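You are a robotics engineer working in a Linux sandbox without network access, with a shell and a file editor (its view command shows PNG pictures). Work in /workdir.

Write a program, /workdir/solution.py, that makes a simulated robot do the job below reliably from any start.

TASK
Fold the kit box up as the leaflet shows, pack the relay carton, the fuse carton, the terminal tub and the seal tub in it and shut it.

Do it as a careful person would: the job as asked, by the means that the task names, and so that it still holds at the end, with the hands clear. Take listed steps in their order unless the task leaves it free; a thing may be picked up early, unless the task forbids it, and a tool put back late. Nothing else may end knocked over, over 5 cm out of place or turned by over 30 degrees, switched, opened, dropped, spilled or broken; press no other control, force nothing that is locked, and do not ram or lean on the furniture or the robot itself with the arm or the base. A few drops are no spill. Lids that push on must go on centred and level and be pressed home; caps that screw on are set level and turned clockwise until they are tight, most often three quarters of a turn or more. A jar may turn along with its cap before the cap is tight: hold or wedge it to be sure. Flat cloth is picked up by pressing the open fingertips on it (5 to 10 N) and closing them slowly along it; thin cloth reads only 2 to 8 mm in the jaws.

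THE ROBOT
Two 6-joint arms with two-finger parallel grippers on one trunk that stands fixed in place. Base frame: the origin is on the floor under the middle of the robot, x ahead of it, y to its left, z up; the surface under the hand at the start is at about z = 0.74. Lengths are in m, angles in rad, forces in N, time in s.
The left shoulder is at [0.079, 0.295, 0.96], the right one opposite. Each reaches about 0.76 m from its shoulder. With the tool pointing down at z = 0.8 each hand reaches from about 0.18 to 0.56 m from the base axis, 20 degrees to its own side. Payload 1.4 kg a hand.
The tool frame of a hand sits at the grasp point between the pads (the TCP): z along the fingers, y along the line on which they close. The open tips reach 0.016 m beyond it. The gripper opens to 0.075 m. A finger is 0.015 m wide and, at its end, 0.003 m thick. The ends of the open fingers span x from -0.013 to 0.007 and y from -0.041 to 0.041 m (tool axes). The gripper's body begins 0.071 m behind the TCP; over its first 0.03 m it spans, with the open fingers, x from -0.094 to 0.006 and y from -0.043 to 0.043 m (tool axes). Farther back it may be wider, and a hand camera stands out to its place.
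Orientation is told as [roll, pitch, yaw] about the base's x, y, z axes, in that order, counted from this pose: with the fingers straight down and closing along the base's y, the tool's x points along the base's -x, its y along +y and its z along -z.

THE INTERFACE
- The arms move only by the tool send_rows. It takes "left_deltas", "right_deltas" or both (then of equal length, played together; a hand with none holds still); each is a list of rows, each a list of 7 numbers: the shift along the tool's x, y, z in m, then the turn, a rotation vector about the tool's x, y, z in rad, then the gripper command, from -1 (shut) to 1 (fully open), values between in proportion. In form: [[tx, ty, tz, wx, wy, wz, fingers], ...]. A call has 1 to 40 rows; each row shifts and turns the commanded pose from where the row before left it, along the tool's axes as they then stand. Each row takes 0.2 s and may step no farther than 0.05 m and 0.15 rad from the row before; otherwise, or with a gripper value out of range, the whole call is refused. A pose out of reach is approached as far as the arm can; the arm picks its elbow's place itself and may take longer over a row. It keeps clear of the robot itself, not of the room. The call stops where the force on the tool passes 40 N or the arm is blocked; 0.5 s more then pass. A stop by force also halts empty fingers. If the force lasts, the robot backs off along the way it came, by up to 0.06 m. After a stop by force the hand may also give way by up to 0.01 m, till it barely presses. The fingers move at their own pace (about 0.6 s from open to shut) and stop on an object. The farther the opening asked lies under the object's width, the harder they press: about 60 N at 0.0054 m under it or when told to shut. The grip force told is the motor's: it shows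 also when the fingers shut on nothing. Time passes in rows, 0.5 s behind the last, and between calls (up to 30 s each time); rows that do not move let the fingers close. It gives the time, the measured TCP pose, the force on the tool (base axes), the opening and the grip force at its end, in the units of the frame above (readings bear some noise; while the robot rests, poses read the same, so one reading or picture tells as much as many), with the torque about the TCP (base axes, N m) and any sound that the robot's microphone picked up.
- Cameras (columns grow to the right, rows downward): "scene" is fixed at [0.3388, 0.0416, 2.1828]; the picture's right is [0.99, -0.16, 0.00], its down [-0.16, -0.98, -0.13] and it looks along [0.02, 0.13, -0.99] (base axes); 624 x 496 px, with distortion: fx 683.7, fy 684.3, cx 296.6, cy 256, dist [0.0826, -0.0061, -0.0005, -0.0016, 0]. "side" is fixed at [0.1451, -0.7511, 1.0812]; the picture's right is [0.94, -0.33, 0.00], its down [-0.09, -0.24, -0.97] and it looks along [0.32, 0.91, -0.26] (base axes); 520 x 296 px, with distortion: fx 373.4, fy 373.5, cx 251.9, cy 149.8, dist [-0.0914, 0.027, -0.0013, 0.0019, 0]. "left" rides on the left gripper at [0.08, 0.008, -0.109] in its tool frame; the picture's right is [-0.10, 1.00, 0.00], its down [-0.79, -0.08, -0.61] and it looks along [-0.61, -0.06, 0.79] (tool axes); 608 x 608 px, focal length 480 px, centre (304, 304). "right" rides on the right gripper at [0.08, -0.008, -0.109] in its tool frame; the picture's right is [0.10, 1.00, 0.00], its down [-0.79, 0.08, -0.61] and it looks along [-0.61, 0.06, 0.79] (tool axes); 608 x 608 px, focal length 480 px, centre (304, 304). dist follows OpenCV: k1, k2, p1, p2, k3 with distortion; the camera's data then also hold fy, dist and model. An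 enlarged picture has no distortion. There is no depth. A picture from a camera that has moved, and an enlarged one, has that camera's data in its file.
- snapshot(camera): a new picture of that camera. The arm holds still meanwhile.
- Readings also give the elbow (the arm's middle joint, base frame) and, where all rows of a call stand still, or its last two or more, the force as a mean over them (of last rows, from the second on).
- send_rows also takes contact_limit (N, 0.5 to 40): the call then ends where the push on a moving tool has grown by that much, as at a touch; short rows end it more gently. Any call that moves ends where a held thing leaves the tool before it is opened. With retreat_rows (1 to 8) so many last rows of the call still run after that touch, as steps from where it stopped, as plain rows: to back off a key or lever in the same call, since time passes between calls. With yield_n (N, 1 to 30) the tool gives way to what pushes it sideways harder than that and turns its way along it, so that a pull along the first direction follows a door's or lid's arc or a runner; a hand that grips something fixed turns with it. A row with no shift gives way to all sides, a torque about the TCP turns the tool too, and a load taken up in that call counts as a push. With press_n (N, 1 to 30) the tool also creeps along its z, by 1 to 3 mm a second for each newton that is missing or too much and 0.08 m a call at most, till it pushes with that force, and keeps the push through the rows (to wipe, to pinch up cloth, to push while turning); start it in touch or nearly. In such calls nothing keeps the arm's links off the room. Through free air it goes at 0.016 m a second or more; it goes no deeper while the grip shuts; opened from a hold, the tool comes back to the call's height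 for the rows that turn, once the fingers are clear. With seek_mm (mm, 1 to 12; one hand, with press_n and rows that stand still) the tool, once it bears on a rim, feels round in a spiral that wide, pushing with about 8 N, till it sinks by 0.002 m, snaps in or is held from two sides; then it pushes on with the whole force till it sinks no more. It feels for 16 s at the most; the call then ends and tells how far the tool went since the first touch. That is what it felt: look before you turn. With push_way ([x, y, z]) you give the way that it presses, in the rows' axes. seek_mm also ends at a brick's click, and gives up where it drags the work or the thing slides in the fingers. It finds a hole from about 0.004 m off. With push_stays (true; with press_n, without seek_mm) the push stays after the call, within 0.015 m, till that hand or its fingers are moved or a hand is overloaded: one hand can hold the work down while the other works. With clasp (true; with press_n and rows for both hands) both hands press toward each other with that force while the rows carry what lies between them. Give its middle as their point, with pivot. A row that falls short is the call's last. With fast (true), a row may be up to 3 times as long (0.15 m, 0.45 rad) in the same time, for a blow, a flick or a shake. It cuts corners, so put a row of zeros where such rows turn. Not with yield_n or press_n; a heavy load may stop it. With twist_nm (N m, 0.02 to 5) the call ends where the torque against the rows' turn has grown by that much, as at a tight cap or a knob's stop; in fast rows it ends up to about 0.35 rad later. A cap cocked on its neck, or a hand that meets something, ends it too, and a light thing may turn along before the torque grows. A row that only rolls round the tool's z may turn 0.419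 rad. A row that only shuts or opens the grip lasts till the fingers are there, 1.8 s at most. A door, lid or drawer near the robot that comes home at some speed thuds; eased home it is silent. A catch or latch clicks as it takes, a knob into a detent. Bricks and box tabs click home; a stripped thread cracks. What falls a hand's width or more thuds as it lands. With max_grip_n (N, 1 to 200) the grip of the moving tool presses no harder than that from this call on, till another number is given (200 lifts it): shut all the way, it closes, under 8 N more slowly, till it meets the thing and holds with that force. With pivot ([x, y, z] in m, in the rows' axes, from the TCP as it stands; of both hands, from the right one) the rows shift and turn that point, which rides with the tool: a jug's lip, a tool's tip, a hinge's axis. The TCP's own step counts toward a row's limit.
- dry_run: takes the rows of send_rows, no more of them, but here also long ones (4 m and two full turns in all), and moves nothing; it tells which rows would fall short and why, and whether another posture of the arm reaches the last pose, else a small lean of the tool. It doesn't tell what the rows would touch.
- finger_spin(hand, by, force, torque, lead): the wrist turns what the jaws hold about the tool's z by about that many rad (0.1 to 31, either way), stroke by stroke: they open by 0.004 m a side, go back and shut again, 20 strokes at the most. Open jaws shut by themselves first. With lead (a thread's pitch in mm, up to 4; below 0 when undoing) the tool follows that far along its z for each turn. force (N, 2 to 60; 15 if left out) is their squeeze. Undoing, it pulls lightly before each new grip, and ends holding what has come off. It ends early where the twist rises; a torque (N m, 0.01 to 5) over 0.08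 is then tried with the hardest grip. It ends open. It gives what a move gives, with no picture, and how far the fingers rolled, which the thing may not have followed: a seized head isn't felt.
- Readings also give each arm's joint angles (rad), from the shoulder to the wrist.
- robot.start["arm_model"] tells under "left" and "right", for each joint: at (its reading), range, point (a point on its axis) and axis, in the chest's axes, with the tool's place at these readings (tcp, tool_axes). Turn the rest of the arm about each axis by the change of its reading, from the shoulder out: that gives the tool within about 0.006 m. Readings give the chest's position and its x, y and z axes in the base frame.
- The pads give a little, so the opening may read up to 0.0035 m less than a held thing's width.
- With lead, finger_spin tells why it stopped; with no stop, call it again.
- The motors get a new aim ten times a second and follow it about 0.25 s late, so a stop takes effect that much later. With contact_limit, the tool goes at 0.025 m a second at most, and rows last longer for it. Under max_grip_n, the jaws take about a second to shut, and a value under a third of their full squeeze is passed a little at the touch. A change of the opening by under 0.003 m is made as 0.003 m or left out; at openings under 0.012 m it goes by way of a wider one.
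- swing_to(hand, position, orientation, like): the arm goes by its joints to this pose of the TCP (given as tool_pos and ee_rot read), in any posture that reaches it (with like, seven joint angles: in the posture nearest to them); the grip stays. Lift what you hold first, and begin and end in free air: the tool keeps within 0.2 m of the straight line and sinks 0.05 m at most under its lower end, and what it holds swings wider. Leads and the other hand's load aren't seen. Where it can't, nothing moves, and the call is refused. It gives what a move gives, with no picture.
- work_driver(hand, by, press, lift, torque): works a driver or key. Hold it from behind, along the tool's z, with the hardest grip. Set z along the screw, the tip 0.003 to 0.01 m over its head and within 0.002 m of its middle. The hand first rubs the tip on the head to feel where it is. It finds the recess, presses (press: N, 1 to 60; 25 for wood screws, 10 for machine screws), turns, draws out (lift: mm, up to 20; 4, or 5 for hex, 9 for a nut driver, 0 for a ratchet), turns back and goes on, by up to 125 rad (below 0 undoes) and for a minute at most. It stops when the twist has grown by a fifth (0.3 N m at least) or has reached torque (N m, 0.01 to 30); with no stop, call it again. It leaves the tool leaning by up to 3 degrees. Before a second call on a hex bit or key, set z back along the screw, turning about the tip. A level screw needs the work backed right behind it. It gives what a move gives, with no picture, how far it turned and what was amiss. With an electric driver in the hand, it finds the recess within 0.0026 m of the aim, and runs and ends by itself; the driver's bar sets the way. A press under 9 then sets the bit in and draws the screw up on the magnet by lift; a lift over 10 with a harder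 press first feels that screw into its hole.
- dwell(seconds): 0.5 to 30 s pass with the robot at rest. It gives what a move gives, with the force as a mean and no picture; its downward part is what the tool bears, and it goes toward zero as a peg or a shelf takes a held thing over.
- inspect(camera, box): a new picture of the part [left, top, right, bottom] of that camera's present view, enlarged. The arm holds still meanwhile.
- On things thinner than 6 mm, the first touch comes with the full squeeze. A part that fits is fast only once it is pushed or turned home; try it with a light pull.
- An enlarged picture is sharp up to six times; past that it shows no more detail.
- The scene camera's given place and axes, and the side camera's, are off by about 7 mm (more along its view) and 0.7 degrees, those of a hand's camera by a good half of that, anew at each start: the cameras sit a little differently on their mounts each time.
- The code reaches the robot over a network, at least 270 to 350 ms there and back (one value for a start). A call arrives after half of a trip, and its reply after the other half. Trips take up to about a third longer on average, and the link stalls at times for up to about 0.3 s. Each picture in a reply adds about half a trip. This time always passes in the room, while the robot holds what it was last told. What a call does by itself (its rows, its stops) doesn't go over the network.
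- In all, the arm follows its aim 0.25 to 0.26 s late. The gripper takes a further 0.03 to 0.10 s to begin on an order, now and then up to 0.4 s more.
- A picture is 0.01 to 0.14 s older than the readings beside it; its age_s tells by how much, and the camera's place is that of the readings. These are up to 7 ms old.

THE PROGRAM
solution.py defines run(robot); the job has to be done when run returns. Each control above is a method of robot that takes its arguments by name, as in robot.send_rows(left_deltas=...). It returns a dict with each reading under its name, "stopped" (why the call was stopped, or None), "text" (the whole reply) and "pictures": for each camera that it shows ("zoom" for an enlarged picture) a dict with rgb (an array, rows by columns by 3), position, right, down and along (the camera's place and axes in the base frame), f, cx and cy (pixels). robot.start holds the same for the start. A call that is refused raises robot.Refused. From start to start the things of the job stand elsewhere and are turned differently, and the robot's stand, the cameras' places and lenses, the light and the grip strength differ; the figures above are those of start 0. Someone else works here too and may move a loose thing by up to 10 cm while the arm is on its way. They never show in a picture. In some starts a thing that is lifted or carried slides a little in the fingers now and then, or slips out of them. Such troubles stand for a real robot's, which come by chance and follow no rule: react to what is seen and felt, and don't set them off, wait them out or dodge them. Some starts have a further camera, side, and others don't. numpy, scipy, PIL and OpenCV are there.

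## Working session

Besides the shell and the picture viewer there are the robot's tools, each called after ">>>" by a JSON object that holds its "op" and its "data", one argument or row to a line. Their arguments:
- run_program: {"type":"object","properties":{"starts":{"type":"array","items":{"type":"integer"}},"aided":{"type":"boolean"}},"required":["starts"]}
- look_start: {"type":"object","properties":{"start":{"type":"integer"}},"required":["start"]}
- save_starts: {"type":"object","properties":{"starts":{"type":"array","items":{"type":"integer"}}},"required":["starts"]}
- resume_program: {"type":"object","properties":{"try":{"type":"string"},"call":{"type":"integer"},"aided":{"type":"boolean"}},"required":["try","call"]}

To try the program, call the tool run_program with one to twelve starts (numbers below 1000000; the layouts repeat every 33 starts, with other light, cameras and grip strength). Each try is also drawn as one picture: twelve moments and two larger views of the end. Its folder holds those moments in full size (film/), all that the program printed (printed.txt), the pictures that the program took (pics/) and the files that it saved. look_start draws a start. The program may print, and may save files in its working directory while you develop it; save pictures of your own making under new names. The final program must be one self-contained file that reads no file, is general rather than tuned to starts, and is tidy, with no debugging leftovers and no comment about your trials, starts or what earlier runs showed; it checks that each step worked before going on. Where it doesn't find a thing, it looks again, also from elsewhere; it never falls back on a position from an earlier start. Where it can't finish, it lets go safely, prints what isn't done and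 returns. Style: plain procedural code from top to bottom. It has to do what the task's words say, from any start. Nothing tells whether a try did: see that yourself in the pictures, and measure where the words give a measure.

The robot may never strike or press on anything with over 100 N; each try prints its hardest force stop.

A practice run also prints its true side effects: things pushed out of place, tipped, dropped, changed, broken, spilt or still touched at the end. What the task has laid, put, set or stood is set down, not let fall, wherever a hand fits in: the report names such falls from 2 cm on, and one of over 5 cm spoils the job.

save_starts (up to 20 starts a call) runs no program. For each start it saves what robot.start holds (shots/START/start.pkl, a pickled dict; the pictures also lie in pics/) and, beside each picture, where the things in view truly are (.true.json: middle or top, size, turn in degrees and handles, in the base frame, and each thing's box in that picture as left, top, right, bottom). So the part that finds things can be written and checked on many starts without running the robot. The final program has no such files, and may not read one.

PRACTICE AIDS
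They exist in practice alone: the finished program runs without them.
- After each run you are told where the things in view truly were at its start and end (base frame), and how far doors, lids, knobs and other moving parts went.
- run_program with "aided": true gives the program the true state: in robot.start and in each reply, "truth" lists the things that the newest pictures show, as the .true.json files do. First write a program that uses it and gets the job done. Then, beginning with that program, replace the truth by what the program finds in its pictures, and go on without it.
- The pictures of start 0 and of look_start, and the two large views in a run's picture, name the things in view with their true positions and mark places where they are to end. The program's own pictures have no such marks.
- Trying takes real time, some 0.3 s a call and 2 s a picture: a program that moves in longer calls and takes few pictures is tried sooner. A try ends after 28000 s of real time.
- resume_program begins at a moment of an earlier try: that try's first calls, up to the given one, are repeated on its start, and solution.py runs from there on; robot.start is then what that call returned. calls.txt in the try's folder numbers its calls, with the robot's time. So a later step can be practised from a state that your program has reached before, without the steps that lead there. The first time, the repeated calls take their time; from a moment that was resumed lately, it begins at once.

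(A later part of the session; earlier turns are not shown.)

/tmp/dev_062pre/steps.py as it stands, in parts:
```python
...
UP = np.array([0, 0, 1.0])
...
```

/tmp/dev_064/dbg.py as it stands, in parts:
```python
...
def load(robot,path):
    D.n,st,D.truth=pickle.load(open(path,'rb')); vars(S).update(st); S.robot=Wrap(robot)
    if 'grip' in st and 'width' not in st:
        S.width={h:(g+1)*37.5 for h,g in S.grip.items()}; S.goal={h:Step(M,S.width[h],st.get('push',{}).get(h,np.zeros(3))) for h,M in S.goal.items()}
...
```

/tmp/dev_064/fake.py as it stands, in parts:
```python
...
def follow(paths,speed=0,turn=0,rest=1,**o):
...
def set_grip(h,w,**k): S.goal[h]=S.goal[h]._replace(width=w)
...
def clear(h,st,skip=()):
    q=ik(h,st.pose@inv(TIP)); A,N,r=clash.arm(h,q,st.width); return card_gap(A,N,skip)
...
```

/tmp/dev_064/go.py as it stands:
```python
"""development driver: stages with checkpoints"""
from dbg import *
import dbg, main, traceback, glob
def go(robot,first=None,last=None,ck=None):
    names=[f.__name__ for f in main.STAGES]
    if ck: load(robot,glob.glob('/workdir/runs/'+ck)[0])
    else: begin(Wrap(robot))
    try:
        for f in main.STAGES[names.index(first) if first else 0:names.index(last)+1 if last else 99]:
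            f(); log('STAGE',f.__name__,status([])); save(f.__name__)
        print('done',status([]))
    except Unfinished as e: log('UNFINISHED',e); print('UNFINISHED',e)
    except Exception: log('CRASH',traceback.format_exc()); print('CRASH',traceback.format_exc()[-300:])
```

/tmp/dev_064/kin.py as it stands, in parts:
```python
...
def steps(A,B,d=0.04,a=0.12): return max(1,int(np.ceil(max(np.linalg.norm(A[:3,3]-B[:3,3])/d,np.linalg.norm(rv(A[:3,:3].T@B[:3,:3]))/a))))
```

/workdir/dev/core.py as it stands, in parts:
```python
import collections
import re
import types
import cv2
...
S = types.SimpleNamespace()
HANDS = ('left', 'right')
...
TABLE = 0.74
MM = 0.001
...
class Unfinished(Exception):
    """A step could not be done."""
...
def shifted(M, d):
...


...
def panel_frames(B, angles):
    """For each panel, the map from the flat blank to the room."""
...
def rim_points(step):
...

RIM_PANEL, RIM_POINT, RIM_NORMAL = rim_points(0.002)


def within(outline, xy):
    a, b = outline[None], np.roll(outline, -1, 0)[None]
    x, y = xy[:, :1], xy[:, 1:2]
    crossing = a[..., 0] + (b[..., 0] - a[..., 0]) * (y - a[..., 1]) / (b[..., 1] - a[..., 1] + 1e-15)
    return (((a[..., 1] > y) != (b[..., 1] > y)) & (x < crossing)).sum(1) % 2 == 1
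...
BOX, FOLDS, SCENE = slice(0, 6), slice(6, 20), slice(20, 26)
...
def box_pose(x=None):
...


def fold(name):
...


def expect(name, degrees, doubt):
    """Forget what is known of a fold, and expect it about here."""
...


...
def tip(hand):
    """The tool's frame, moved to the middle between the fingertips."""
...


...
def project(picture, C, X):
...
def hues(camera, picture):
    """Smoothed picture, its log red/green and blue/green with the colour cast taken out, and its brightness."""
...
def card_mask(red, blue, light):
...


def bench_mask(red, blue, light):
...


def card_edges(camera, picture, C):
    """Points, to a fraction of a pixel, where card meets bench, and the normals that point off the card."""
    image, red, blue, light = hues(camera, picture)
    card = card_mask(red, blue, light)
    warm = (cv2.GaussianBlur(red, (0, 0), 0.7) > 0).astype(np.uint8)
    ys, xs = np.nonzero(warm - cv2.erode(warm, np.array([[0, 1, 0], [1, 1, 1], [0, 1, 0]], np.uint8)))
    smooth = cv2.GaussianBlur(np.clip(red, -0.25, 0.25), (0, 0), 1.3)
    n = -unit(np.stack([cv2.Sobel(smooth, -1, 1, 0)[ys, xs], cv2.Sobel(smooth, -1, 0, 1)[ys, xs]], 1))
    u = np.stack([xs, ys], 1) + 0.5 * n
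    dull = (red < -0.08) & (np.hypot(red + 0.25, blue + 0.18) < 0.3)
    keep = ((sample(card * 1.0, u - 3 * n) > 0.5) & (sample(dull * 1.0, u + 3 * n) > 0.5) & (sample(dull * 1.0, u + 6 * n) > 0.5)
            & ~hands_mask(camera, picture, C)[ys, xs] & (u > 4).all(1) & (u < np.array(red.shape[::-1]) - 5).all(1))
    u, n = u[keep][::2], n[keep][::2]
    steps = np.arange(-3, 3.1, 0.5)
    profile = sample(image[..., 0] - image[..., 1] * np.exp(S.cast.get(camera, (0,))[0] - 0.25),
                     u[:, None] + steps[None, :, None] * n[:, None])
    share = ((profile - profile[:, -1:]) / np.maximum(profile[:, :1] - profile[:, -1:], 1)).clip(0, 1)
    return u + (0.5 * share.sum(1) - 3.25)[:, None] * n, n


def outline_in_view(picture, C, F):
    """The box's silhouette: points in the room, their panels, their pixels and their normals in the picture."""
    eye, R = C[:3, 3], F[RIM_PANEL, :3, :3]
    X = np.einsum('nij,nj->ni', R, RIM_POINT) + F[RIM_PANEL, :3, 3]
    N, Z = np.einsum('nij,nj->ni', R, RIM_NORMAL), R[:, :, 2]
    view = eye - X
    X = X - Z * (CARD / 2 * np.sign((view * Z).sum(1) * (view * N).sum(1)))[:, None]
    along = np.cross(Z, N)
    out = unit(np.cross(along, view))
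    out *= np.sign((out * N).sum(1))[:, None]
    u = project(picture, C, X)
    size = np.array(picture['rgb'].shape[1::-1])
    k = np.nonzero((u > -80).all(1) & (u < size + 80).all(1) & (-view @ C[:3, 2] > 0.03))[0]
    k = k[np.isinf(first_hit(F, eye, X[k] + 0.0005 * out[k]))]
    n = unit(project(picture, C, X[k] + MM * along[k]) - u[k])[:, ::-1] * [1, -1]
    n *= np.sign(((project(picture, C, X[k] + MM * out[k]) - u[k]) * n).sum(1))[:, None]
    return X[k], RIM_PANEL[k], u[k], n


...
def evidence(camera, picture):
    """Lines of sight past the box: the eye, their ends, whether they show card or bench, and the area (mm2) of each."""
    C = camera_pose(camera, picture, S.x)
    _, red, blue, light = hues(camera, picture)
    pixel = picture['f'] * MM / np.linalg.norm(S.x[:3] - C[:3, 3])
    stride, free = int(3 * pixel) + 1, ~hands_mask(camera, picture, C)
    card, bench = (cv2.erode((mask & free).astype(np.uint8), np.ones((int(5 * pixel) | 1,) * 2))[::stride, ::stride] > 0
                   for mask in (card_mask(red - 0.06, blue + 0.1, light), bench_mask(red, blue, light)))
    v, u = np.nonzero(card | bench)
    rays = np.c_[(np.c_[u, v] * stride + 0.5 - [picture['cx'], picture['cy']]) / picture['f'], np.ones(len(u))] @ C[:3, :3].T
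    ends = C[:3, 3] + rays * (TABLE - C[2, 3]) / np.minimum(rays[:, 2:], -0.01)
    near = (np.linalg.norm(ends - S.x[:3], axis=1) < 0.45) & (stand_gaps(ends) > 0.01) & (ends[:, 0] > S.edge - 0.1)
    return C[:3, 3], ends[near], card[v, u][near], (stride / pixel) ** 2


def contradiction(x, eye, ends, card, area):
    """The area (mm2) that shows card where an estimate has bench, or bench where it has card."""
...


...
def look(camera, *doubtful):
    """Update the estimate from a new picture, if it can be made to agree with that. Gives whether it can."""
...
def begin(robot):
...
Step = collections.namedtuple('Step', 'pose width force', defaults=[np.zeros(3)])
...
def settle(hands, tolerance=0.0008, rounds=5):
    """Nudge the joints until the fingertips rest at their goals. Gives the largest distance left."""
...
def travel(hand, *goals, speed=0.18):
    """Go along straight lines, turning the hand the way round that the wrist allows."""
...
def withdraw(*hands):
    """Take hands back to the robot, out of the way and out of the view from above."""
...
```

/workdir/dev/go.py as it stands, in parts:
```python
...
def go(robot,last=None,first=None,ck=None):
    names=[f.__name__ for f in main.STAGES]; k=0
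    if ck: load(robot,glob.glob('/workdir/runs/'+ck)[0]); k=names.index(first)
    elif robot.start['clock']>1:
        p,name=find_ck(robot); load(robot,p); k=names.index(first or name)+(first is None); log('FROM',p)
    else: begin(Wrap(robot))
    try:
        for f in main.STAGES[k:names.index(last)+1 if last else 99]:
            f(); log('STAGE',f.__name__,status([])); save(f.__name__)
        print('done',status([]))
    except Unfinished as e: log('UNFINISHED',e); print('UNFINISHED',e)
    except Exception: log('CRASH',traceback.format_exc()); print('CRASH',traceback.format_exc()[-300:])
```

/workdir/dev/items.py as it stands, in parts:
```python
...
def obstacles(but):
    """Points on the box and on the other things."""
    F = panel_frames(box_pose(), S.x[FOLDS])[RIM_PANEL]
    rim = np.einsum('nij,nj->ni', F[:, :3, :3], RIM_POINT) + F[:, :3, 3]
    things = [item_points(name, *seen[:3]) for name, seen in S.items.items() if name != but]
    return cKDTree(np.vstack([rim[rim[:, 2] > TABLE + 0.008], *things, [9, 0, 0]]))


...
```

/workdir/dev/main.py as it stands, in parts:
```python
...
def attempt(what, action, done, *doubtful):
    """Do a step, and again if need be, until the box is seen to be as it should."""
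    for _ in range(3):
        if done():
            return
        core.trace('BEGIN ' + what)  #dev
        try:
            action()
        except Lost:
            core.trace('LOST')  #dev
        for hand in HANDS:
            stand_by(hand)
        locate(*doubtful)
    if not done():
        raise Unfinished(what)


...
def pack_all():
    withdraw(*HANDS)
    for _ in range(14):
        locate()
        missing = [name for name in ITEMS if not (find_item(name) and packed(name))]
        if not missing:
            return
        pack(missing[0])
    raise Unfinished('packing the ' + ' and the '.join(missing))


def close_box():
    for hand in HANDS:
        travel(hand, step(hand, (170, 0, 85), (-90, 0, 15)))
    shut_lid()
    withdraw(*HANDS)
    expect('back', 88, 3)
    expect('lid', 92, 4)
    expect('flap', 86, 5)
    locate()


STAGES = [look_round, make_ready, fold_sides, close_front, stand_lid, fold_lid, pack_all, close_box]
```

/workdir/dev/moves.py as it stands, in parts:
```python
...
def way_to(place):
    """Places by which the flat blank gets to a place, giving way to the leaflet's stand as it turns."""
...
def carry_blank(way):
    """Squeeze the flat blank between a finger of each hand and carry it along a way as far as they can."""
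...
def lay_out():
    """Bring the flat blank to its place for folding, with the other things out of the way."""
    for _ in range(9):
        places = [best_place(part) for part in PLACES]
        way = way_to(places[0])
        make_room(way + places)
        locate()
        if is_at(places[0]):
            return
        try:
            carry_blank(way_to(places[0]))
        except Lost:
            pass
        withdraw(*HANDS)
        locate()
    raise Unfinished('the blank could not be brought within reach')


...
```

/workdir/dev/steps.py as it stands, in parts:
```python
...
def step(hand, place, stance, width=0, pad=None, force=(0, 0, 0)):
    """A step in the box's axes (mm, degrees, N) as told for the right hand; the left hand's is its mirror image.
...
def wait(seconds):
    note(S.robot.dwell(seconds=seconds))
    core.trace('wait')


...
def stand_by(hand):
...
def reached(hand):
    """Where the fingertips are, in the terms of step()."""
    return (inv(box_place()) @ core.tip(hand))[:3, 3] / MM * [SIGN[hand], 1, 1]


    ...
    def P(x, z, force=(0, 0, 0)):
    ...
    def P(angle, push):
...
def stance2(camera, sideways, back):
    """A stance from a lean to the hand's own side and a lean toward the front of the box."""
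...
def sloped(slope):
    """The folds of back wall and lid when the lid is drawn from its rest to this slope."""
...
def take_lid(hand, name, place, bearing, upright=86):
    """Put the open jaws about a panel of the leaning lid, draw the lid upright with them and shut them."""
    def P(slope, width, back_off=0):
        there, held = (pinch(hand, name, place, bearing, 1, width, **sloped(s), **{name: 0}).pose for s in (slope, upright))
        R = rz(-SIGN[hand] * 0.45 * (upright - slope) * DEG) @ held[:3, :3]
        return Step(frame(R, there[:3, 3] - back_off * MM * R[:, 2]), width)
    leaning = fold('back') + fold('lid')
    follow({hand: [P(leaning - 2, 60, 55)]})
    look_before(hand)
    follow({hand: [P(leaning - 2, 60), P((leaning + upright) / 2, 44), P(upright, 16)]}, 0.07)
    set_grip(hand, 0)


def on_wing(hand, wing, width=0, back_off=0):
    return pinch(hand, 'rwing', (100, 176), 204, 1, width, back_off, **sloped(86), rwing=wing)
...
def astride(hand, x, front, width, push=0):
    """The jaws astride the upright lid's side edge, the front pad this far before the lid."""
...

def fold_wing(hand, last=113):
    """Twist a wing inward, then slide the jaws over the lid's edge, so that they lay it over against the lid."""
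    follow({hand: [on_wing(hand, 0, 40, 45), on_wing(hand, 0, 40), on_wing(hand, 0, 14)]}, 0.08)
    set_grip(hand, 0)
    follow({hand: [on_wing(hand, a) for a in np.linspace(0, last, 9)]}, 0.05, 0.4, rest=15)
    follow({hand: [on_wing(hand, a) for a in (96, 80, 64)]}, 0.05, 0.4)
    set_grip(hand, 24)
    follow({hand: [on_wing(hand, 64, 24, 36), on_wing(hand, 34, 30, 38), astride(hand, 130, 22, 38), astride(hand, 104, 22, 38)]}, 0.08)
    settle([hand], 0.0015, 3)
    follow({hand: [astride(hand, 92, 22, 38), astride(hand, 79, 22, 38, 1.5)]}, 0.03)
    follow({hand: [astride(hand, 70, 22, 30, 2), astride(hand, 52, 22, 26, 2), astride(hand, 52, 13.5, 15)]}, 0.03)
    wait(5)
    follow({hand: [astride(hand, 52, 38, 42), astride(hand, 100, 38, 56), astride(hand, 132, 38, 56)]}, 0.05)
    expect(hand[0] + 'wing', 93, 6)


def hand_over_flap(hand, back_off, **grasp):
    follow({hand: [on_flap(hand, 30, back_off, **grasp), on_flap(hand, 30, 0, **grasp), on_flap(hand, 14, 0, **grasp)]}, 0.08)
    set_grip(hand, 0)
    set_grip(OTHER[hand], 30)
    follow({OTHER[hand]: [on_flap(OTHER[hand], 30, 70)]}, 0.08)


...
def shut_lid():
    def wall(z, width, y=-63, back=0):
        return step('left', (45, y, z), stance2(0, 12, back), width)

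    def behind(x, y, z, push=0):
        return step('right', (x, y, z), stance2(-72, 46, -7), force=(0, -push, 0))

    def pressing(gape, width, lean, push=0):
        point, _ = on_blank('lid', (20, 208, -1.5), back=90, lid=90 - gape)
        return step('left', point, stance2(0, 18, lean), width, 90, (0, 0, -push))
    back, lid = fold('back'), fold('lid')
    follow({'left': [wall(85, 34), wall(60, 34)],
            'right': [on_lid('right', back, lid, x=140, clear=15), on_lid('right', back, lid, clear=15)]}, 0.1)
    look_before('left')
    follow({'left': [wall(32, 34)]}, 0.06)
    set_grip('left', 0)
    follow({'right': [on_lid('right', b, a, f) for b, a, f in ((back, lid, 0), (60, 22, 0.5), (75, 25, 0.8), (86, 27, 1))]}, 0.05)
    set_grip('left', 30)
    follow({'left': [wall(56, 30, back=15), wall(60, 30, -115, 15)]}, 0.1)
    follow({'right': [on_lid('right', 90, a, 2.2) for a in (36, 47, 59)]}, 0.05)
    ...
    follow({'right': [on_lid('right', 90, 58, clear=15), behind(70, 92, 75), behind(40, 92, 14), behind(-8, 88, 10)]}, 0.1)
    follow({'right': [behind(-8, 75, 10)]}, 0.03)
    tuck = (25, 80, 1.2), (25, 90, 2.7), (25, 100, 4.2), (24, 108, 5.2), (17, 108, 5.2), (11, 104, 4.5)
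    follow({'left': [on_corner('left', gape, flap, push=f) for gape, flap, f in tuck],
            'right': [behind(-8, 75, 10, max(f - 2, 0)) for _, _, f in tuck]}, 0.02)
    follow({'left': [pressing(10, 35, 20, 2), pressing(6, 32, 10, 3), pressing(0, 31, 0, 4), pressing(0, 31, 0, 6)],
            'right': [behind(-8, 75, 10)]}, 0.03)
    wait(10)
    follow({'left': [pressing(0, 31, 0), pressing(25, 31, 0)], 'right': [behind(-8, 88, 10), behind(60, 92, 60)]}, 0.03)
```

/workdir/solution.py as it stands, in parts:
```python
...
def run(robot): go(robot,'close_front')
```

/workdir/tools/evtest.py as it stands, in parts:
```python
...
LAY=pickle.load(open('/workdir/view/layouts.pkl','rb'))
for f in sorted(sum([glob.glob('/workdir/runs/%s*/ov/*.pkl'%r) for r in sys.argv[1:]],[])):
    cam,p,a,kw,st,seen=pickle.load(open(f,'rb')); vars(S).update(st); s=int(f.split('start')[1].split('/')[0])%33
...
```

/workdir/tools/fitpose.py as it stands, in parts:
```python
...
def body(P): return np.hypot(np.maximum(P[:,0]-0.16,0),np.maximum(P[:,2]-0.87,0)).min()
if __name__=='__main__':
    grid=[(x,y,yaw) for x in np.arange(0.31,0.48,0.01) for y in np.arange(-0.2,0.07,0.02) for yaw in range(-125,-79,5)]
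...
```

```bash
cd /workdir; cat dev/dbg.py; cat tools/seg.sh; cat tools/mont.py; ls tools; ls runs/064_start26 | head -30
```

```text
"""development wrapper: logging, overlays, checkpoints"""
import pickle,os,time,json,sys
import core
from core import *
np.set_printoptions(precision=1,suppress=True,linewidth=190)
TRUE={'rside':'right side','lside':'left side','rfe':'right front ear','lfe':'left front ear','rbe':'right back ear','lbe':'left back ear','front':'front wall','top':'wall top','inner':'inner wall','back':'back wall','lid':'lid','rwing':'right lid wing','lwing':'left lid wing','flap':'lid flap'}
D=types.SimpleNamespace(strict=False,n=0,truth={},seen={},f=None,t0=time.time())
def log(*a):
    if D.f is None: D.f=open('log.txt','a')
    print('[%d]'%D.n,*a,file=D.f); D.f.flush()
class Wrap:
    def __init__(s,r): s.r=r; s.start=r.start; s.Refused=r.Refused; s.see(r.start)
    def see(s,r):
        D.seen={t['name']:t for t in r.get('truth',[])} or D.seen; D.truth.update(D.seen)
    def __getattr__(s,k):
        def f(**kw):
            D.n+=1
            r=getattr(s.r,k)(**kw); s.see(r)
            if r.get('stopped'): log('STOPPED',r['stopped'])
            ex=[l for l in r['text'].split('\n') if not l.startswith(('clock','left_','right_','chest','left joints','right joints'))]
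            if ex and k not in('inspect','snapshot','dry_run'): log('TEXT',str(ex)[:220])
            if k=='send_rows' and 'out of reach' in r['text'] and D.strict: raise SystemExit('short')
            return r
        return f
def tang(): return {n:D.seen['kit box '+m]['now'] for n,m in TRUE.items() if 'kit box '+m in D.seen}
def tbox():
    b=D.truth.get('kit box'); return (b['centre'],b['yaw'],b['tilt']) if b else None
def inbox(h): return inv(at(0,0,0,np.eye(3)))@tip(h)
def show(tag='',hands=HANDS):
    log(tag,*['%s %s F%s'%(h[0],inbox(h)[:3,3]*1000,np.array(S.now[h+'_wrist_force'])) for h in hands],' '.join('%s=%.0f'%kv for kv in tang().items() if abs(kv[1])>=1),tbox())
def overlay(camera,p,x=None,k=1,edges=True):
    x=S.x if x is None else x
    im=p['rgb'][:,:,::-1].copy(); C=camera_pose(camera,p,x); F=panel_frames(box_pose(x),x[FOLDS])
    if k!=1: im=cv2.resize(im,None,fx=k,fy=k,interpolation=cv2.INTER_CUBIC)
    for i,o in enumerate(OUTLINES):
        P=apply(F[i],np.c_[o,np.zeros(len(o))])
        if ((P-C[:3,3])@C[:3,2]).min()>0.01: cv2.polylines(im,[np.round(((project(p,C,P)+0.5)*k-0.5)*16).astype(np.int32)],True,(0,255,255),1,cv2.LINE_AA,4)
    if edges:
        for u in card_edges(camera,p,C)[0]: im[int((u[1]+.5)*k),int((u[0]+.5)*k)]=(255,0,255)
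    for h in HANDS:
        for s in(-1,1):
            u=project(p,C,apply(tip(h),[0.0055,s*(S.now[h+'_gripper_width']/2+.001),0])); cv2.circle(im,tuple(int(v) for v in np.clip((u+.5)*k,-999,9999)),2,(0,0,255),-1)
    return im
def state(): return {k:v for k,v in vars(S).items() if k!='robot'}
core.checkpoint=lambda n:save(n)
_absorb=core.absorb; _look=core.look; _take=core.take; _close=core.take_close
def keep(f):
    def g(*a): D.pic=f(*a); D.before=pickle.dumps({k:v for k,v in state().items() if k not in('scene','now','spots')}); return D.pic
    return g
core.take=take=keep(_take); core.take_close=take_close=keep(_close)
def look_(camera,*a):
    os.makedirs('ov',exist_ok=True); t0={h:inbox(h)[:3,3] for h in HANDS}; t=time.process_time(); S.last_fit=(0,0,0)
    ok=_look(camera,*a); ta=tang(); p=D.pic; t=time.process_time()-t
    st=pickle.loads(D.before); st['now']={k:v for k,v in S.now.items() if k!='pictures'}
    pickle.dump((camera,p,a,{},st,dict(D.seen)),open('ov/%03d.pkl'%D.n,'wb'))
    log('look',camera,ok,'fit %.2f n%d r%.0f'%S.last_fit,'c%.0f'%contradiction(S.x,*evidence(camera,p)),*[(inbox(h)[:3,3]-t0[h])*1000 for h in HANDS if h==camera],'box',S.x[:2]*1000,'%.1f'%(S.x[5]/DEG),tboxs()," ".join('%s=%.0f/%s'%(n,fold(n),'%.0f'%ta[n] if n in ta else '?') for n in NAMES[1:] if abs(fold(n))>1.5 or abs(ta.get(n,0))>1.5))
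    cv2.imwrite('ov/%03d.jpg'%D.n,overlay(camera,p)); return ok
core.look=look=look_
_note=core.note
def note_(r):
    _note(r)
    if 'left_tool_pos' in r:
        with open('lag.pkl','ab') as f: pickle.dump((D.n,dict(S.aim),dict(S.q),{k:v for k,v in r.items() if k.startswith(('left_','right_','clock'))}),f)
core.note=note=note_
def save(name):
    pickle.dump((D.n,state(),D.truth),open('ck_%s.pkl'%name,'wb')); log('CHECKPOINT',name,'call',D.n,'clock',S.now['clock'],'real %.0f'%(time.time()-D.t0))
def load(robot,path):
    D.n,st,D.truth=pickle.load(open(path,'rb')); vars(S).update(st); S.robot=Wrap(robot)
    if 'grip' in st and 'width' not in st:
        S.width={h:(g+1)*37.5 for h,g in S.grip.items()}; S.goal={h:Step(M,S.width[h],st.get('push',{}).get(h,np.zeros(3))) for h,M in S.goal.items()}
def use_truth(doubt=1.0):
    for n,a in tang().items(): expect(n,a,doubt)
def lean_of(h):
    z=-inbox(h)[:3,2]; return np.array([np.arctan2(z[0],z[2]),np.arctan2(z[1],z[2])])/DEG
def status(hands=HANDS):
    B=inv(at(0,0,0,np.eye(3)))
    return ' '.join('%s%s e%s F%s w%.0f'%(h[0].upper(),inbox(h)[:3,3]*1000,(inbox(h)[:3,3]-(B@S.goal[h].pose)[:3,3])*1000 if h in S.goal else '',(rz(S.x[5]).T@np.array(S.now[h+'_wrist_force'])).round().astype(int),S.now[h+'_gripper_width']*1000) for h in hands)+' | '+' '.join('%s=%.0f'%kv for kv in tang().items() if abs(kv[1])>=1)+' '+tboxs()
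def tboxs():
    b=tbox(); return '(%.0f %.0f %.0f y%.0f t%.0f)'%(*(np.array(b[0])*1000),b[1],b[2]) if b else ''
_follow=core.follow
def follow_(paths,*a,**kw):
    r=_follow(paths,*a,**kw); log(sys._getframe(1).f_code.co_name,status(paths)); return r
core.follow=follow=follow_
def peek(tag=''):
    p=take_close(apply(box_pose(),[0,0.03,0.03]),0.2); cv2.imwrite('peek%03d.jpg'%D.n,p['rgb'][:,:,::-1]); log('peek',tag,status([]))

core.trace=lambda tag: log(tag,status([]),'t%.0f real %.0f'%(S.now['clock'],time.time()-D.t0))
def stepwise(mod,snap=None):
    """run every step of a follow as its own call, for finer logs"""
    def f(paths,*a,**kw):
        n=max(map(len,paths.values())); name=sys._getframe(1).f_code.co_name
        for k in range(n):
            r=_follow({h:[p[min(k,len(p)-1)]] for h,p in paths.items()},*a,**kw); log(name,k,status(paths))
        if snap: cv2.imwrite('side%03d.jpg'%D.n,take(snap)['rgb'][:,:,::-1])
        return r
    mod.follow=f
def report(name,f):
    t=D.truth.get(name)
    log('ITEM',name,None if f is None else '%s y%.0f %s m%.1f'%(f.centre*1000,f.yaw/DEG,f.size,f.misfit),'true',t and (t['centre'],t['yaw'],t['tilt']))
core.report=report

_settle=core.settle
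def settle_(hands,*a,**kw):
    r=_settle(hands,*a,**kw); log('settle',status(hands)); return r
core.settle=settle=settle_
#!/bin/bash
# seg.sh run 'from' 'to' width dropfolds grepv
for d in /workdir/runs/$1*; do echo $d; awk "/$2/{f=1} f; /$3/{f=0}" $d/log.txt | grep -Ev "${6:-zzzz}" | sed -E "s/  */ /g; s/\[ /[/g; s/ \]/]/g; s/\.( |\])/\1/g; s/([0-9])\.[0-9]([] ])/\1\2/g; s/\b(${5:-zzz})=[-0-9~\/?]+ ?//g" | cut -c1-${4:-200}; done
import sys,cv2,glob,numpy as np
# mont.py out cols size files...
out,cols,sz=sys.argv[1],int(sys.argv[2]),int(sys.argv[3]); fs=sys.argv[4:]
ims=[]
for f in fs:
    im=cv2.imread(f); k=sz/max(im.shape[:2]); im=cv2.resize(im,None,fx=k,fy=k,interpolation=cv2.INTER_AREA if k<1 else cv2.INTER_CUBIC)
    cv2.putText(im,f.split('/')[-1][:-4],(4,14),0,0.5,(255,255,255),1); ims.append(im)
H=max(i.shape[0] for i in ims);W=max(i.shape[1] for i in ims)
ims=[cv2.copyMakeBorder(i,0,H-i.shape[0],0,W-i.shape[1],0) for i in ims]
while len(ims)%cols: ims.append(ims[0]*0)
cv2.imwrite(out,np.vstack([np.hstack(ims[k:k+cols]) for k in range(0,len(ims),cols)]))
col.py
evshow.py
evtest.py
fitpose.py
flapsearch.py
fric.py
fric2.py
geo.py
hid.py
holder.py
holdsearch.py
itemcrops.py
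itemtest.py
kfit.py
kinfit.py
last.sh
lg.sh
meet.py
mont.py
plan2.py
plans.py
plantest.py
pnp.py
posemap.py
probes.py
prof.py
record.py
rect.py
refit.py
reh.py
rehall.py
seg.sh
sheet.py
surveytest.py
tips.py
wing150.py
wingsearch.py
calls.txt
ck_close_box.pkl
ck_close_front.pkl
ck_fold_lid.pkl
ck_fold_sides.pkl
ck_look_round.pkl
ck_make_ready.pkl
ck_pack_all.pkl
ck_stand_lid.pkl
film
film.png
lag.pkl
log.txt
ov
pics
printed.txt
solution.py
```

```bash
cd /workdir; ls runs/064_start26/ov/*.jpg | tr '\n' ' ' | sed 's#runs/064_start26/ov/##g'; python tools/mont.py view/a.jpg 3 620 runs/064_start26/ov/401.jpg runs/064_start26/ov/458.jpg runs/064_start26/ov/569.jpg; cat tools/evshow.py
```

```text
005.jpg 008.jpg 011.jpg 013.jpg 015.jpg 019.jpg 022.jpg 024.jpg 026.jpg 028.jpg 107.jpg 109.jpg 111.jpg 122.jpg 127.jpg 129.jpg 131.jpg 140.jpg 145.jpg 147.jpg 149.jpg 159.jpg 164.jpg 166.jpg 168.jpg 170.jpg 172.jpg 175.jpg 177.jpg 179.jpg 184.jpg 187.jpg 202.jpg 204.jpg 207.jpg 223.jpg 225.jpg 228.jpg 233.jpg 241.jpg 246.jpg 248.jpg 251.jpg 256.jpg 264.jpg 269.jpg 271.jpg 274.jpg 318.jpg 320.jpg 323.jpg 366.jpg 368.jpg 387.jpg 389.jpg 401.jpg 403.jpg 406.jpg 458.jpg 461.jpg 469.jpg 482.jpg 487.jpg 500.jpg 505.jpg 519.jpg 524.jpg 538.jpg 543.jpg 551.jpg 569.jpg import sys,glob,pickle,time; sys.path.insert(0,'/workdir/dev')
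import core
from core import *
import dbg
LAY=pickle.load(open('/workdir/view/layouts.pkl','rb')); tiles=[]
for f in sys.argv[1:]:
    f=glob.glob('/workdir/runs/%s*/ov/%s.pkl'%tuple(f.split(':')))[0]
    cam,p,a,kw,st,seen=pickle.load(open(f,'rb')); vars(S).update(st); s=int(f.split('start')[1].split('/')[0])%33
    if 'edge' not in st: S.stand,S.edge=LAY[s]['stand'],LAY[s]['edge']
    ok=dbg._absorb(cam,p) or dbg._absorb(cam,p,2); im=dbg.overlay(cam,p); eye,ends,card,area=evidence(cam,p); bad=np.isfinite(first_hit(panel_frames(box_pose(),S.x[FOLDS]),eye,ends))!=card
    for u,c in zip(project(p,camera_pose(cam,p,S.x),ends[bad]),card[bad]): cv2.circle(im,tuple(map(int,u)),2,(0,0,255) if c else (255,0,0),-1)
    cv2.putText(im,'%s %s %.2f c%.0f'%(f[14:17]+f[-8:-4],ok,S.last_fit[0],area*bad.sum()),(3,18),0,.6,(255,255,255),2)
    k=500/max(im.shape); t=np.zeros((500,500,3),np.uint8); im=cv2.resize(im,None,fx=k,fy=k,interpolation=cv2.INTER_AREA); t[:im.shape[0],:im.shape[1]]=im[:500,:500]; tiles.append(t)
while len(tiles)>3 and len(tiles)%3: tiles.append(tiles[0]*0)
cv2.imwrite('/workdir/view/a.jpg',np.vstack([np.hstack(tiles[i:i+3]) for i in range(0,len(tiles),3)]))
```

View /workdir/view/a.jpg

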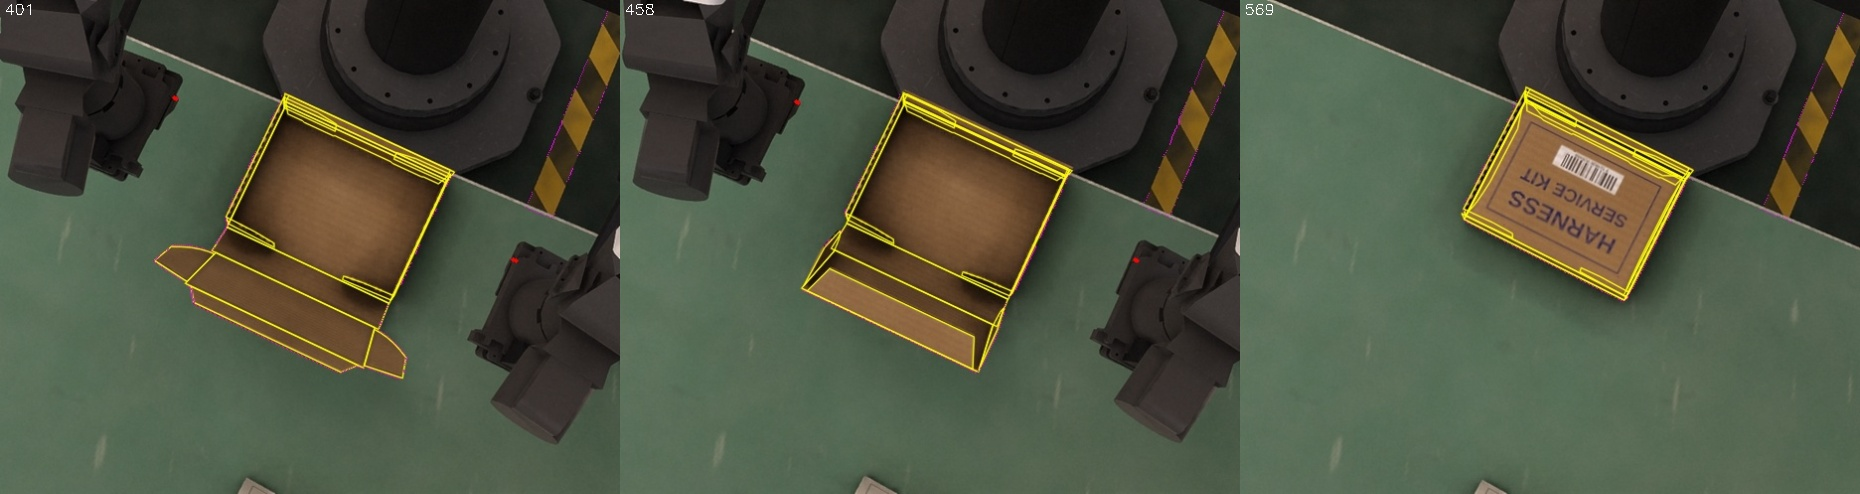

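```bash
cd /workdir; cp -r dev /tmp/dev_067; python - <<'E'
import re
s=open('dev/core.py').read()
s=s.replace('''def card_edges(camera, picture, C):
    """Points, to a fraction of a pixel, where card meets bench, and the normals that point off the card."""
    image, red, blue, light = hues(camera, picture)
    card = card_mask(red, blue, light)
''','''def on_box(picture, C, mask):
    """Those patches of a mask that the box overlaps, as it is estimated."""
    _, labels = cv2.connectedComponents(mask.astype(np.uint8))
    X = rim_in_room(panel_frames(box_pose(), S.x[FOLDS]))
    u = project(picture, C, X[(X - C[:3, 3]) @ C[:3, 2] > 0.02]).round().astype(int)
    u = u[((u >= 0) & (u < mask.shape[::-1])).all(1)]
    return mask & np.isin(labels, labels[u[:, 1], u[:, 0]])


def card_edges(camera, picture, C):
    """Points, to a fraction of a pixel, where card meets bench, and the normals that point off the card."""
    image, red, blue, light = hues(camera, picture)
    card = on_box(picture, C, card_mask(red, blue, light))
''')
s=s.replace('''                   for mask in (card_mask(red - 0.06, blue + 0.1, light), bench_mask(red, blue, light)))''','''                   for mask in (on_box(picture, C, card_mask(red - 0.06, blue + 0.1, light)), bench_mask(red, blue, light)))''')
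s=s.replace('''RIM_PANEL, RIM_POINT, RIM_NORMAL = rim_points(0.002)

''','''RIM_PANEL, RIM_POINT, RIM_NORMAL = rim_points(0.002)


def rim_in_room(F):
    return np.einsum('nij,nj->ni', F[RIM_PANEL, :3, :3], RIM_POINT) + F[RIM_PANEL, :3, 3]

''')
s=s.replace('''    eye, R = C[:3, 3], F[RIM_PANEL, :3, :3]
    X = np.einsum('nij,nj->ni', R, RIM_POINT) + F[RIM_PANEL, :3, 3]
''','''    eye, R, X = C[:3, 3], F[RIM_PANEL, :3, :3], rim_in_room(F)
''')
open('dev/core.py','w').write(s)
s=open('dev/items.py').read()
s=s.replace('''    F = panel_frames(box_pose(), S.x[FOLDS])[RIM_PANEL]
    rim = np.einsum('nij,nj->ni', F[:, :3, :3], RIM_POINT) + F[:, :3, 3]
''','''    rim = rim_in_room(panel_frames(box_pose(), S.x[FOLDS]))
''')
open('dev/items.py','w').write(s)
E
cat > tools/relook.py <<'E'
# relook.py run...: repeat every saved look with the present code
import sys,glob,pickle,time,os; sys.path.insert(0,'/workdir/dev')
os.environ['OMP_NUM_THREADS']='1'; os.environ['OPENBLAS_NUM_THREADS']='1'
import core
from core import *
import multiprocessing as mp
TRUE={'rside':'right side','lside':'left side','rfe':'right front ear','lfe':'left front ear','rbe':'right back ear','lbe':'left back ear','front':'front wall','top':'wall top','inner':'inner wall','back':'back wall','lid':'lid','rwing':'right lid wing','lwing':'left lid wing','flap':'lid flap'}
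def one(f):
    cam,p,a,kw,st,seen=pickle.load(open(f,'rb')); vars(S).update(st); core.take=lambda c:p; core.take_close=lambda *a:p; S.last_fit=(0,0,0)
    ok=core.look(cam,*a); c=contradiction(S.x,*evidence(cam,p))
    err={n:fold(n)-seen['kit box '+m]['now'] for n,m in TRUE.items() if 'kit box '+m in seen}
    return f,cam,ok,S.last_fit,c,err
if __name__=='__main__':
    fs=[f for r in sys.argv[2:] for f in sorted(glob.glob('/workdir/runs/%s*/ov/*.pkl'%r))]
    with mp.Pool(os.cpu_count()) as P: R=P.map(one,fs,1)
    print(len(R),'looks; failed',sum(not r[2] for r in R))
    for f,cam,ok,fit,c,err in R:
        if not ok or c>float(sys.argv[1]) or fit[0]<0.6: print(f[14:].replace('/ov/',':')[:-4],cam,ok,'%.2f n%d r%.0f'%fit,'c%.0f'%c,' '.join('%s%+.0f'%kv for kv in err.items() if abs(kv[1])>6))
E
nproc; time python tools/relook.py 70 064 067
```

```text
2
242 looks; failed 6
064_start2:282 right True 0.56 n302 r5 c145 inner+54
064_start2:285 left False 0.00 n0 r0 c640 inner+54
064_start2:292 right True 0.61 n297 r5 c89 inner+54
064_start2:295 left False 0.00 n0 r0 c634 inner+54
064_start26:538 right True 0.52 n244 r6 c0 
064_start3:282 scene False 0.00 n0 r0 c74099 front-41 top-9 inner-62 back-14
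064_start3:286 scene False 0.04 n394 r40 c32355 inner-14
064_start3:288 scene False 0.38 n463 r40 c3111 inner-14
064_start3:290 scene False 0.27 n459 r40 c1925 inner-14
067_start2:261 left True 0.41 n157 r10 c11 
real	1m24.561s
user	2m36.794s
sys	0m3.256s
```

```bash
cd /workdir; python - <<'E'
s=open('dev/steps.py').read()
old=s[s.index('def fold_wing(hand'):s.index('def hand_over_flap')]
new='''def twist_wing(hand, last=113):
    """Pinch a wing and twist it inward as far as the hand can."""
    follow({hand: [on_wing(hand, 0, 40, 45), on_wing(hand, 0, 40), on_wing(hand, 0, 14)]}, 0.08)
    set_grip(hand, 0)
    follow({hand: [on_wing(hand, a) for a in np.linspace(0, last, 9)]}, 0.05, 0.4, rest=15)
    follow({hand: [on_wing(hand, a) for a in (96, 80, 64)]}, 0.05, 0.4)
    set_grip(hand, 24)
    follow({hand: [on_wing(hand, 64, 24, 36), on_wing(hand, 34, 30, 38), astride(hand, 130, 22, 38)]}, 0.08)


def lay_wing_over(hand):
    """Slide the jaws over the lid's edge, so that they lay the wing over against the lid. Gives whether they get there."""
    follow({hand: [astride(hand, 130, 22, 38), astride(hand, 104, 22, 38)]}, 0.08)
    settle([hand], 0.0015, 3)
    follow({hand: [astride(hand, 92, 22, 38), astride(hand, 79, 22, 38, 1.5)]}, 0.03)
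    follow({hand: [astride(hand, 70, 22, 30, 2), astride(hand, 52, 22, 26, 2), astride(hand, 52, 13.5, 15)]}, 0.03)
    wait(5)
    there = reached(hand)[0] < 66
    follow({hand: [astride(hand, 52, 38, 42), astride(hand, 100, 38, 56), astride(hand, 132, 38, 56)]}, 0.05)
    return there


def fold_wing(hand):
    name = hand[0] + 'wing'
    twist_wing(hand)
    for _ in range(3):
        there = lay_wing_over(hand)
        expect(name, 92, 5)
        look('scene', name)
        if there and fold(name) > 82:
            return


'''
s=s.replace(old,new)
s=s.replace('''    follow({hand: [P(leaning - 2, 60), P((leaning + upright) / 2, 44), P(upright, 16)]}, 0.07)
    set_grip(hand, 0)
''','''    follow({hand: [P(leaning - 2, 60), P((leaning + upright) / 2, 44), P(upright, 16)]}, 0.07)
    set_grip(hand, 0)
    for panel, degrees in sloped(upright).items():
        expect(panel, degrees, 2)
''')
s=s.replace('''    follow({'left': [pressing(0, 31, 0), pressing(25, 31, 0)], 'right': [behind(-8, 88, 10), behind(60, 92, 60)]}, 0.03)''',
'''    follow({'left': [pressing(0, 31, 0), pressing(25, 31, 0)], 'right': [behind(-8, 88, 10), behind(60, 92, 60)]}, 0.03)
    for name, degrees in (('back', 88), ('lid', 92), ('flap', 86)):
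        expect(name, degrees, 4)
    stand_by('right')
    follow({'left': [step('left', (130, -20, 85), stance2(-10, 22, 5), 75)]})
    look('left', 'lid', 'back')''')
s=s.replace('''    back, lid = fold('back'), fold('lid')
    follow({'left': [wall(85, 34)''','''    for hand in HANDS:
        travel(hand, step(hand, (170, 0, 85), (-90, 0, 15)))
    back, lid = fold('back'), fold('lid')
    follow({'left': [wall(85, 34)''')
open('dev/steps.py','w').write(s)
s=open('dev/main.py').read()
s=s.replace("raise Unfinished(what)","raise Unfinished(what + ' did not work')")
s=s.replace("raise Unfinished('packing the ' + ' and the '.join(missing))","raise Unfinished('the %s could not be packed' % ' and the '.join(missing))")
old=s[s.index('def close_box'):]
new='''def close_box():
    attempt('shutting the lid', shut_lid, lambda: fold('back') + fold('lid') > 174, 'lid', 'rwing', 'lwing')
    withdraw(*HANDS)


def let_go():
    """Lower what a hand still holds till it rests, open the fingers and draw the hands back."""
    S.goal.clear()
    for hand in HANDS:
        M, width = tip(hand), S.now[hand + '_gripper_width'] / MM
        if S.width[hand] == 0 and width > 15:
            follow({hand: [Step(shifted(M, UP * (TABLE + 0.004 - M[2, 3])), 0)]}, contact_limit=10)
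        follow({hand: [Step(tip(hand), max(width + 12, 30))]}, rest=4, max_grip_n=200)
    withdraw(*HANDS)


STAGES = [
    ('finding the blank', look_round), ('laying it out', make_ready), ('folding the sides and the ears', fold_sides),
    ('locking the front wall', close_front), ('raising the lid', stand_lid), ('folding the wings and the flap', fold_lid),
    ('packing the box', pack_all), ('shutting the box', close_box)]


def run(robot):
    begin(robot)
    for k, (_, stage) in enumerate(STAGES):
        try:
            stage()
        except (Unfinished, robot.Refused) as trouble:
            print('Stopped: %s. Not done: %s.' % (trouble, ', '.join(what for what, _ in STAGES[k:])))
            return let_go()
    print('The box is folded, packed and shut.')
'''
s=s.replace(old,new)
open('dev/main.py','w').write(s)
s=open('dev/go.py').read()
s=s.replace("[f.__name__ for f in main.STAGES]","[f.__name__ for _,f in main.STAGES]").replace("for f in main.STAGES[k:","for _,f in main.STAGES[k:")
s=s.replace("print('UNFINISHED',e)","print('UNFINISHED',e); main.let_go()")
open('dev/go.py','w').write(s)
E
cat > tools/build.py <<'E'
# build.py out: the single file from the parts in dev/
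import re,sys
parts=[]
for k,n in enumerate(['core','steps','items','moves','main']):
    L=[l for l in open('/workdir/dev/%s.py'%n).read().split('\n') if not l.endswith('#dev') and not (k and re.match(r'(import core|from \w+ import \*)',l))]
    parts.append('\n'.join(L).replace('core.tip','tip').strip('\n'))
s='\n\n\n'.join(parts)+'\n'
assert 'core.' not in s, [l for l in s.split('\n') if 'core.' in l]
open(sys.argv[1],'w').write(s); compile(s,'s','exec'); print(len(s.split('\n')),'lines')
E
sed -i "s/^    core.trace('wait')$/    core.trace('wait')  #dev/" dev/steps.py
python tools/build.py /tmp/single.py; cat tools/reh.py; grep -n "STAGES" tools/*.py dev/fake.py
```

```text
import sys; sys.path.insert(0,'/workdir/dev')
from fake import *
setup(*map(float,sys.argv[2:5])); F.verbose=len(sys.argv)>5
exec(sys.argv[1])
if not F.verbose: summary()Traceback (most recent call last):
  File "/workdir/tools/build.py", line 9, in <module>
    open(sys.argv[1],'w').write(s); compile(s,'s','exec'); print(len(s.split('\n')),'lines')
                                    ~~~~~~~^^^^^^^^^^^^^^
  File "s", line 1871
    for hand in HANDS:
    ^^^
IndentationError: expected an indented block after 'except' statement on line 1870
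```

```bash
cd /workdir; python - <<'E'
s=open('dev/main.py').read()
s=s.replace('''        try:
            action()
        except Lost:
            core.trace('LOST')  #dev
''','''        with contextlib.suppress(Lost):
            action()
''')
open('dev/main.py','w').write(s)
s=open('dev/moves.py').read()
s=s.replace('''        try:
            carry_blank(way_to(places[0]))
        except Lost:
            pass
''','''        with contextlib.suppress(Lost):
            carry_blank(way_to(places[0]))
''')
open('dev/moves.py','w').write(s)
s=open('dev/core.py').read()
s=s.replace("import collections\n","import collections\nimport contextlib\n")
open('dev/core.py','w').write(s)
E
python tools/build.py /tmp/single.py; cat dev/fake.py | head -80; python tools/reh.py "
import main
for n,a in dict(rside=90,lside=90,rfe=90,lfe=90,rbe=84,lbe=84,front=90,top=84,inner=95,back=48,lid=20).items(): expect(n,a,1)
main.fold_lid(); main.close_box(); main.let_go()" 0.385 0 -92
```

```text
1968 lines
"""offline rehearsal: replaces follow/look by geometric checks"""
import sys,core,clash
from core import *
np.set_printoptions(precision=0,suppress=True,linewidth=190)
F=types.SimpleNamespace(rows=[],verbose=True,gaps=True,ignore=set())
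def setup(x=0.41,y=0.0,yaw=-90):
    start_estimate(); S.x[26:]=0; S.x[0],S.x[1],S.x[5]=x,y,yaw*DEG
    S.goal={'left':Step(frame(DOWN,[.3,.4,.9]),75),'right':Step(frame(DOWN,[.3,-.4,.9]),75)}; S.width={h:75 for h in HANDS}
    S.slack={h:np.zeros(6) for h in HANDS}; F.rows=[]
    S.robot=types.SimpleNamespace(dwell=lambda **k:{}); S.now={h+'_gripper_width':0.003 for h in HANDS}
def card_gap(A,N,skip=(),r=None):
    r=np.where(np.isin(N,('fore','wrist','nose')),0.032,0)
    Fr=panel_frames(box_pose(),S.x[FOLDS]); best=(9,'','')
    for i,o in enumerate(OUTLINES):
        if NAMES[i] in skip or (abs(Fr[i][2,2])>0.999 and apply(Fr[i],[*o[0],0])[2]<TABLE+.005): continue
        L=apply(inv(Fr[i]),A); k=np.nonzero((abs(L[:,2])<0.05)&(L[:,:2]>o.min(0)-.05).all(1)&(L[:,:2]<o.max(0)+.05).all(1))[0]
        if not len(k): continue
        L=L[k]; d=np.where(within(o,L[:,:2]),abs(L[:,2]),cKDTree(RIM_POINT[RIM_PANEL==i]).query(L)[0])-CARD/2-r[k]; j=d.argmin(); best=min(best,(d[j],N[k[j]],NAMES[i]))
    return best
def follow(paths,speed=0,turn=0,rest=1,**o):
    n=max(map(len,paths.values())); jm=(9,);gp=(9,);mx=(9,);mz=(9,);cg=(9,'','',0)
    for k in range(n):
        new={h:p[min(k,len(p)-1)] for h,p in paths.items()}
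        far=max(apart(S.goal[h].pose,v.pose)[0] for h,v in new.items())
        for s in ((0.33,.66,1) if far>0.04 else (1,)):
            M={h:between(S.goal[h].pose,new[h].pose,s) if h in new else S.goal[h].pose for h in HANDS}; q={h:ik(h,M[h]@inv(TIP)) for h in HANDS}
            W={h:S.goal[h].width+s*(new[h].width-S.goal[h].width) if h in new else S.goal[h].width for h in HANDS}
            for h in new:
                bad=apart(fk(h,q[h]),M[h]@inv(TIP))[0]; qq=q[h]+push_torques(h,q[h],new[h].force)/STIFFNESS
                m=np.minimum(qq-Q_LOW,Q_HIGH-qq); m[2]=min(m[2],qq[2]+1.33-0.25); jm=min(jm,(m.min()-bad*10,h[0]+str(m.argmin()+1),k))
                if F.gaps:
                    A,N,r=clash.arm(h,q[h],W[h]); i=(A[:,0]-r+9*(A[:,2]-r>0.885)).argmin(); mx=min(mx,(A[i,0]-r[i],N[i]))
                    i=(A[:,2]+9*(N=='finger')).argmin(); mz=min(mz,(A[i,2]-TABLE,N[i]))
                    cg=min(cg,(*card_gap(A,N,F.ignore),k))
            if F.gaps:
                gp=min(gp,(*clash.gap(q['left'],W['left'],q['right'],W['right']),k))
                f={h:S.goal[h].force+s*(new.get(h,S.goal[h]).force-S.goal[h].force) for h in HANDS}
                if max(np.linalg.norm(v) for v in f.values())>1:
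                    c={h:q[h]+push_torques(h,q[h],f[h])/STIFFNESS for h in HANDS}; g=clash.gap(c['left'],W['left'],c['right'],W['right']); gp=min(gp,(g[0],'CMD '+g[1],g[2],k))
        for h in new: S.goal[h]=new[h]
    name=sys._getframe(1).f_code.co_name; F.rows.append((name,jm,gp,mx,mz,cg))
    if F.verbose: line(name+' '+'+'.join(h[0] for h in paths),jm,gp,mx,mz,cg)
def line(name,jm,gp,mx,mz,cg):
    print('%-14s j %.2f %s@%d'%(name,*jm),*(['gap %.0f %s/%s@%d'%(gp[0]*1000,*gp[1:]),'x %.0f %s'%(mx[0]*1000,mx[1]),'z %.0f %s'%(mz[0]*1000,mz[1]),'card %.0f %s/%s@%d'%(cg[0]*1000,*cg[1:]) if cg[0]<0.03 else ''] if F.gaps else []))
def summary():
    out={}
    for name,*r in F.rows: out[name]=[min(a,b) for a,b in zip(r,out.get(name,r))]
    for name,r in out.items(): line(name,*r)
def folds(**k):
    for n,a in k.items(): expect(n,a,1)
def ears(): folds(rside=72,lside=72,rfe=82,lfe=82,rbe=82,lbe=82)
def tray(): folds(rside=90,lside=90,rfe=90,lfe=90,rbe=82,lbe=82,front=90,top=90,inner=90)
core.follow=follow; core.look=lambda *a,**k:True; core.settle=lambda *a,**k:0; core.tip=lambda h:S.goal[h].pose; core.note=lambda r:None
def set_grip(h,w,**k): S.goal[h]=S.goal[h]._replace(width=w)
core.set_grip=set_grip
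core.trace=lambda t:None; core.look_before=lambda h:None
import steps
from steps import *
def clear(h,st,skip=()):
    q=ik(h,st.pose@inv(TIP)); A,N,r=clash.arm(h,q,st.width); return card_gap(A,N,skip)
def jm(h,st):
    M=st.pose@inv(TIP); q=ik(h,M); m=np.minimum(q-Q_LOW,Q_HIGH-q); m[2]=min(m[2],q[2]+1.33-0.25); return m.min()-10*apart(fk(h,q),M)[0],m.argmin()+1
def low(h,st):
    q=ik(h,st.pose@inv(TIP)); A,N,r=clash.arm(h,q,st.width); return (A[:,2]+9*(N=='finger')).min()-TABLE,(A[:,0]-r+9*(A[:,2]-r>0.885)).min()
core.report=lambda *a:None
steps.reached=lambda h:(inv(at(0,0,0,np.eye(3)))@S.goal[h].pose)[:3,3]/MM*[SIGN[h],1,1]
def ph_sides():
    for h in ('right','left'): raise_side(h); stand_by('left'); stand_by('right')
    for h in HANDS: turn_ears(h); stand_by('left'); stand_by('right')
def ph_front():
    folds(rside=87,lside=87,rfe=88,lfe=88,rbe=88,lbe=88); stand_by('right'); stand_by('left'); F.rows=[]
    hold_floor('right',33,14,18,stance2(-45,33,-6)); prise_front('left'); roll_front('left'); lock_front('left')
def ph_raise(): tray(); stand_by('right'); stand_by('left'); F.rows=[]; raise_lid(box_place())
def ph_wings():
    tray(); folds(back=48,lid=20); S.goal['left']=step('left',(32,-12,3),stance2(20,26,14)); S.goal['right']=step('right',(170,100,100),stance2(-90,52,12)); fold_wings_and_flap()
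def ph_shut():
    tray(); folds(back=43,lid=18,rwing=92,lwing=92,flap=70); stand_by('right'); stand_by('left'); F.rows=[]; shut_lid()
PH=dict(sides=ph_sides,front=ph_front,rais=ph_raise,wings=ph_wings,shut=ph_shut)Traceback (most recent call last):
  File "/workdir/tools/reh.py", line 4, in <module>
    exec(sys.argv[1])
    ~~~~^^^^^^^^^^^^^
  File "<string>", line 4, in <module>
  File "/workdir/dev/main.py", line 95, in let_go
    M, width = tip(hand), S.now[hand + '_gripper_width'] / MM
               ~~~^^^^^^
  File "/workdir/dev/fake.py", line 53, in <lambda>
    core.follow=follow; core.look=lambda *a,**k:True; core.settle=lambda *a,**k:0; core.tip=lambda h:S.goal[h].pose; core.note=lambda r:None
                                                                                                     ~~~~~~^^^
KeyError: 'left'
```

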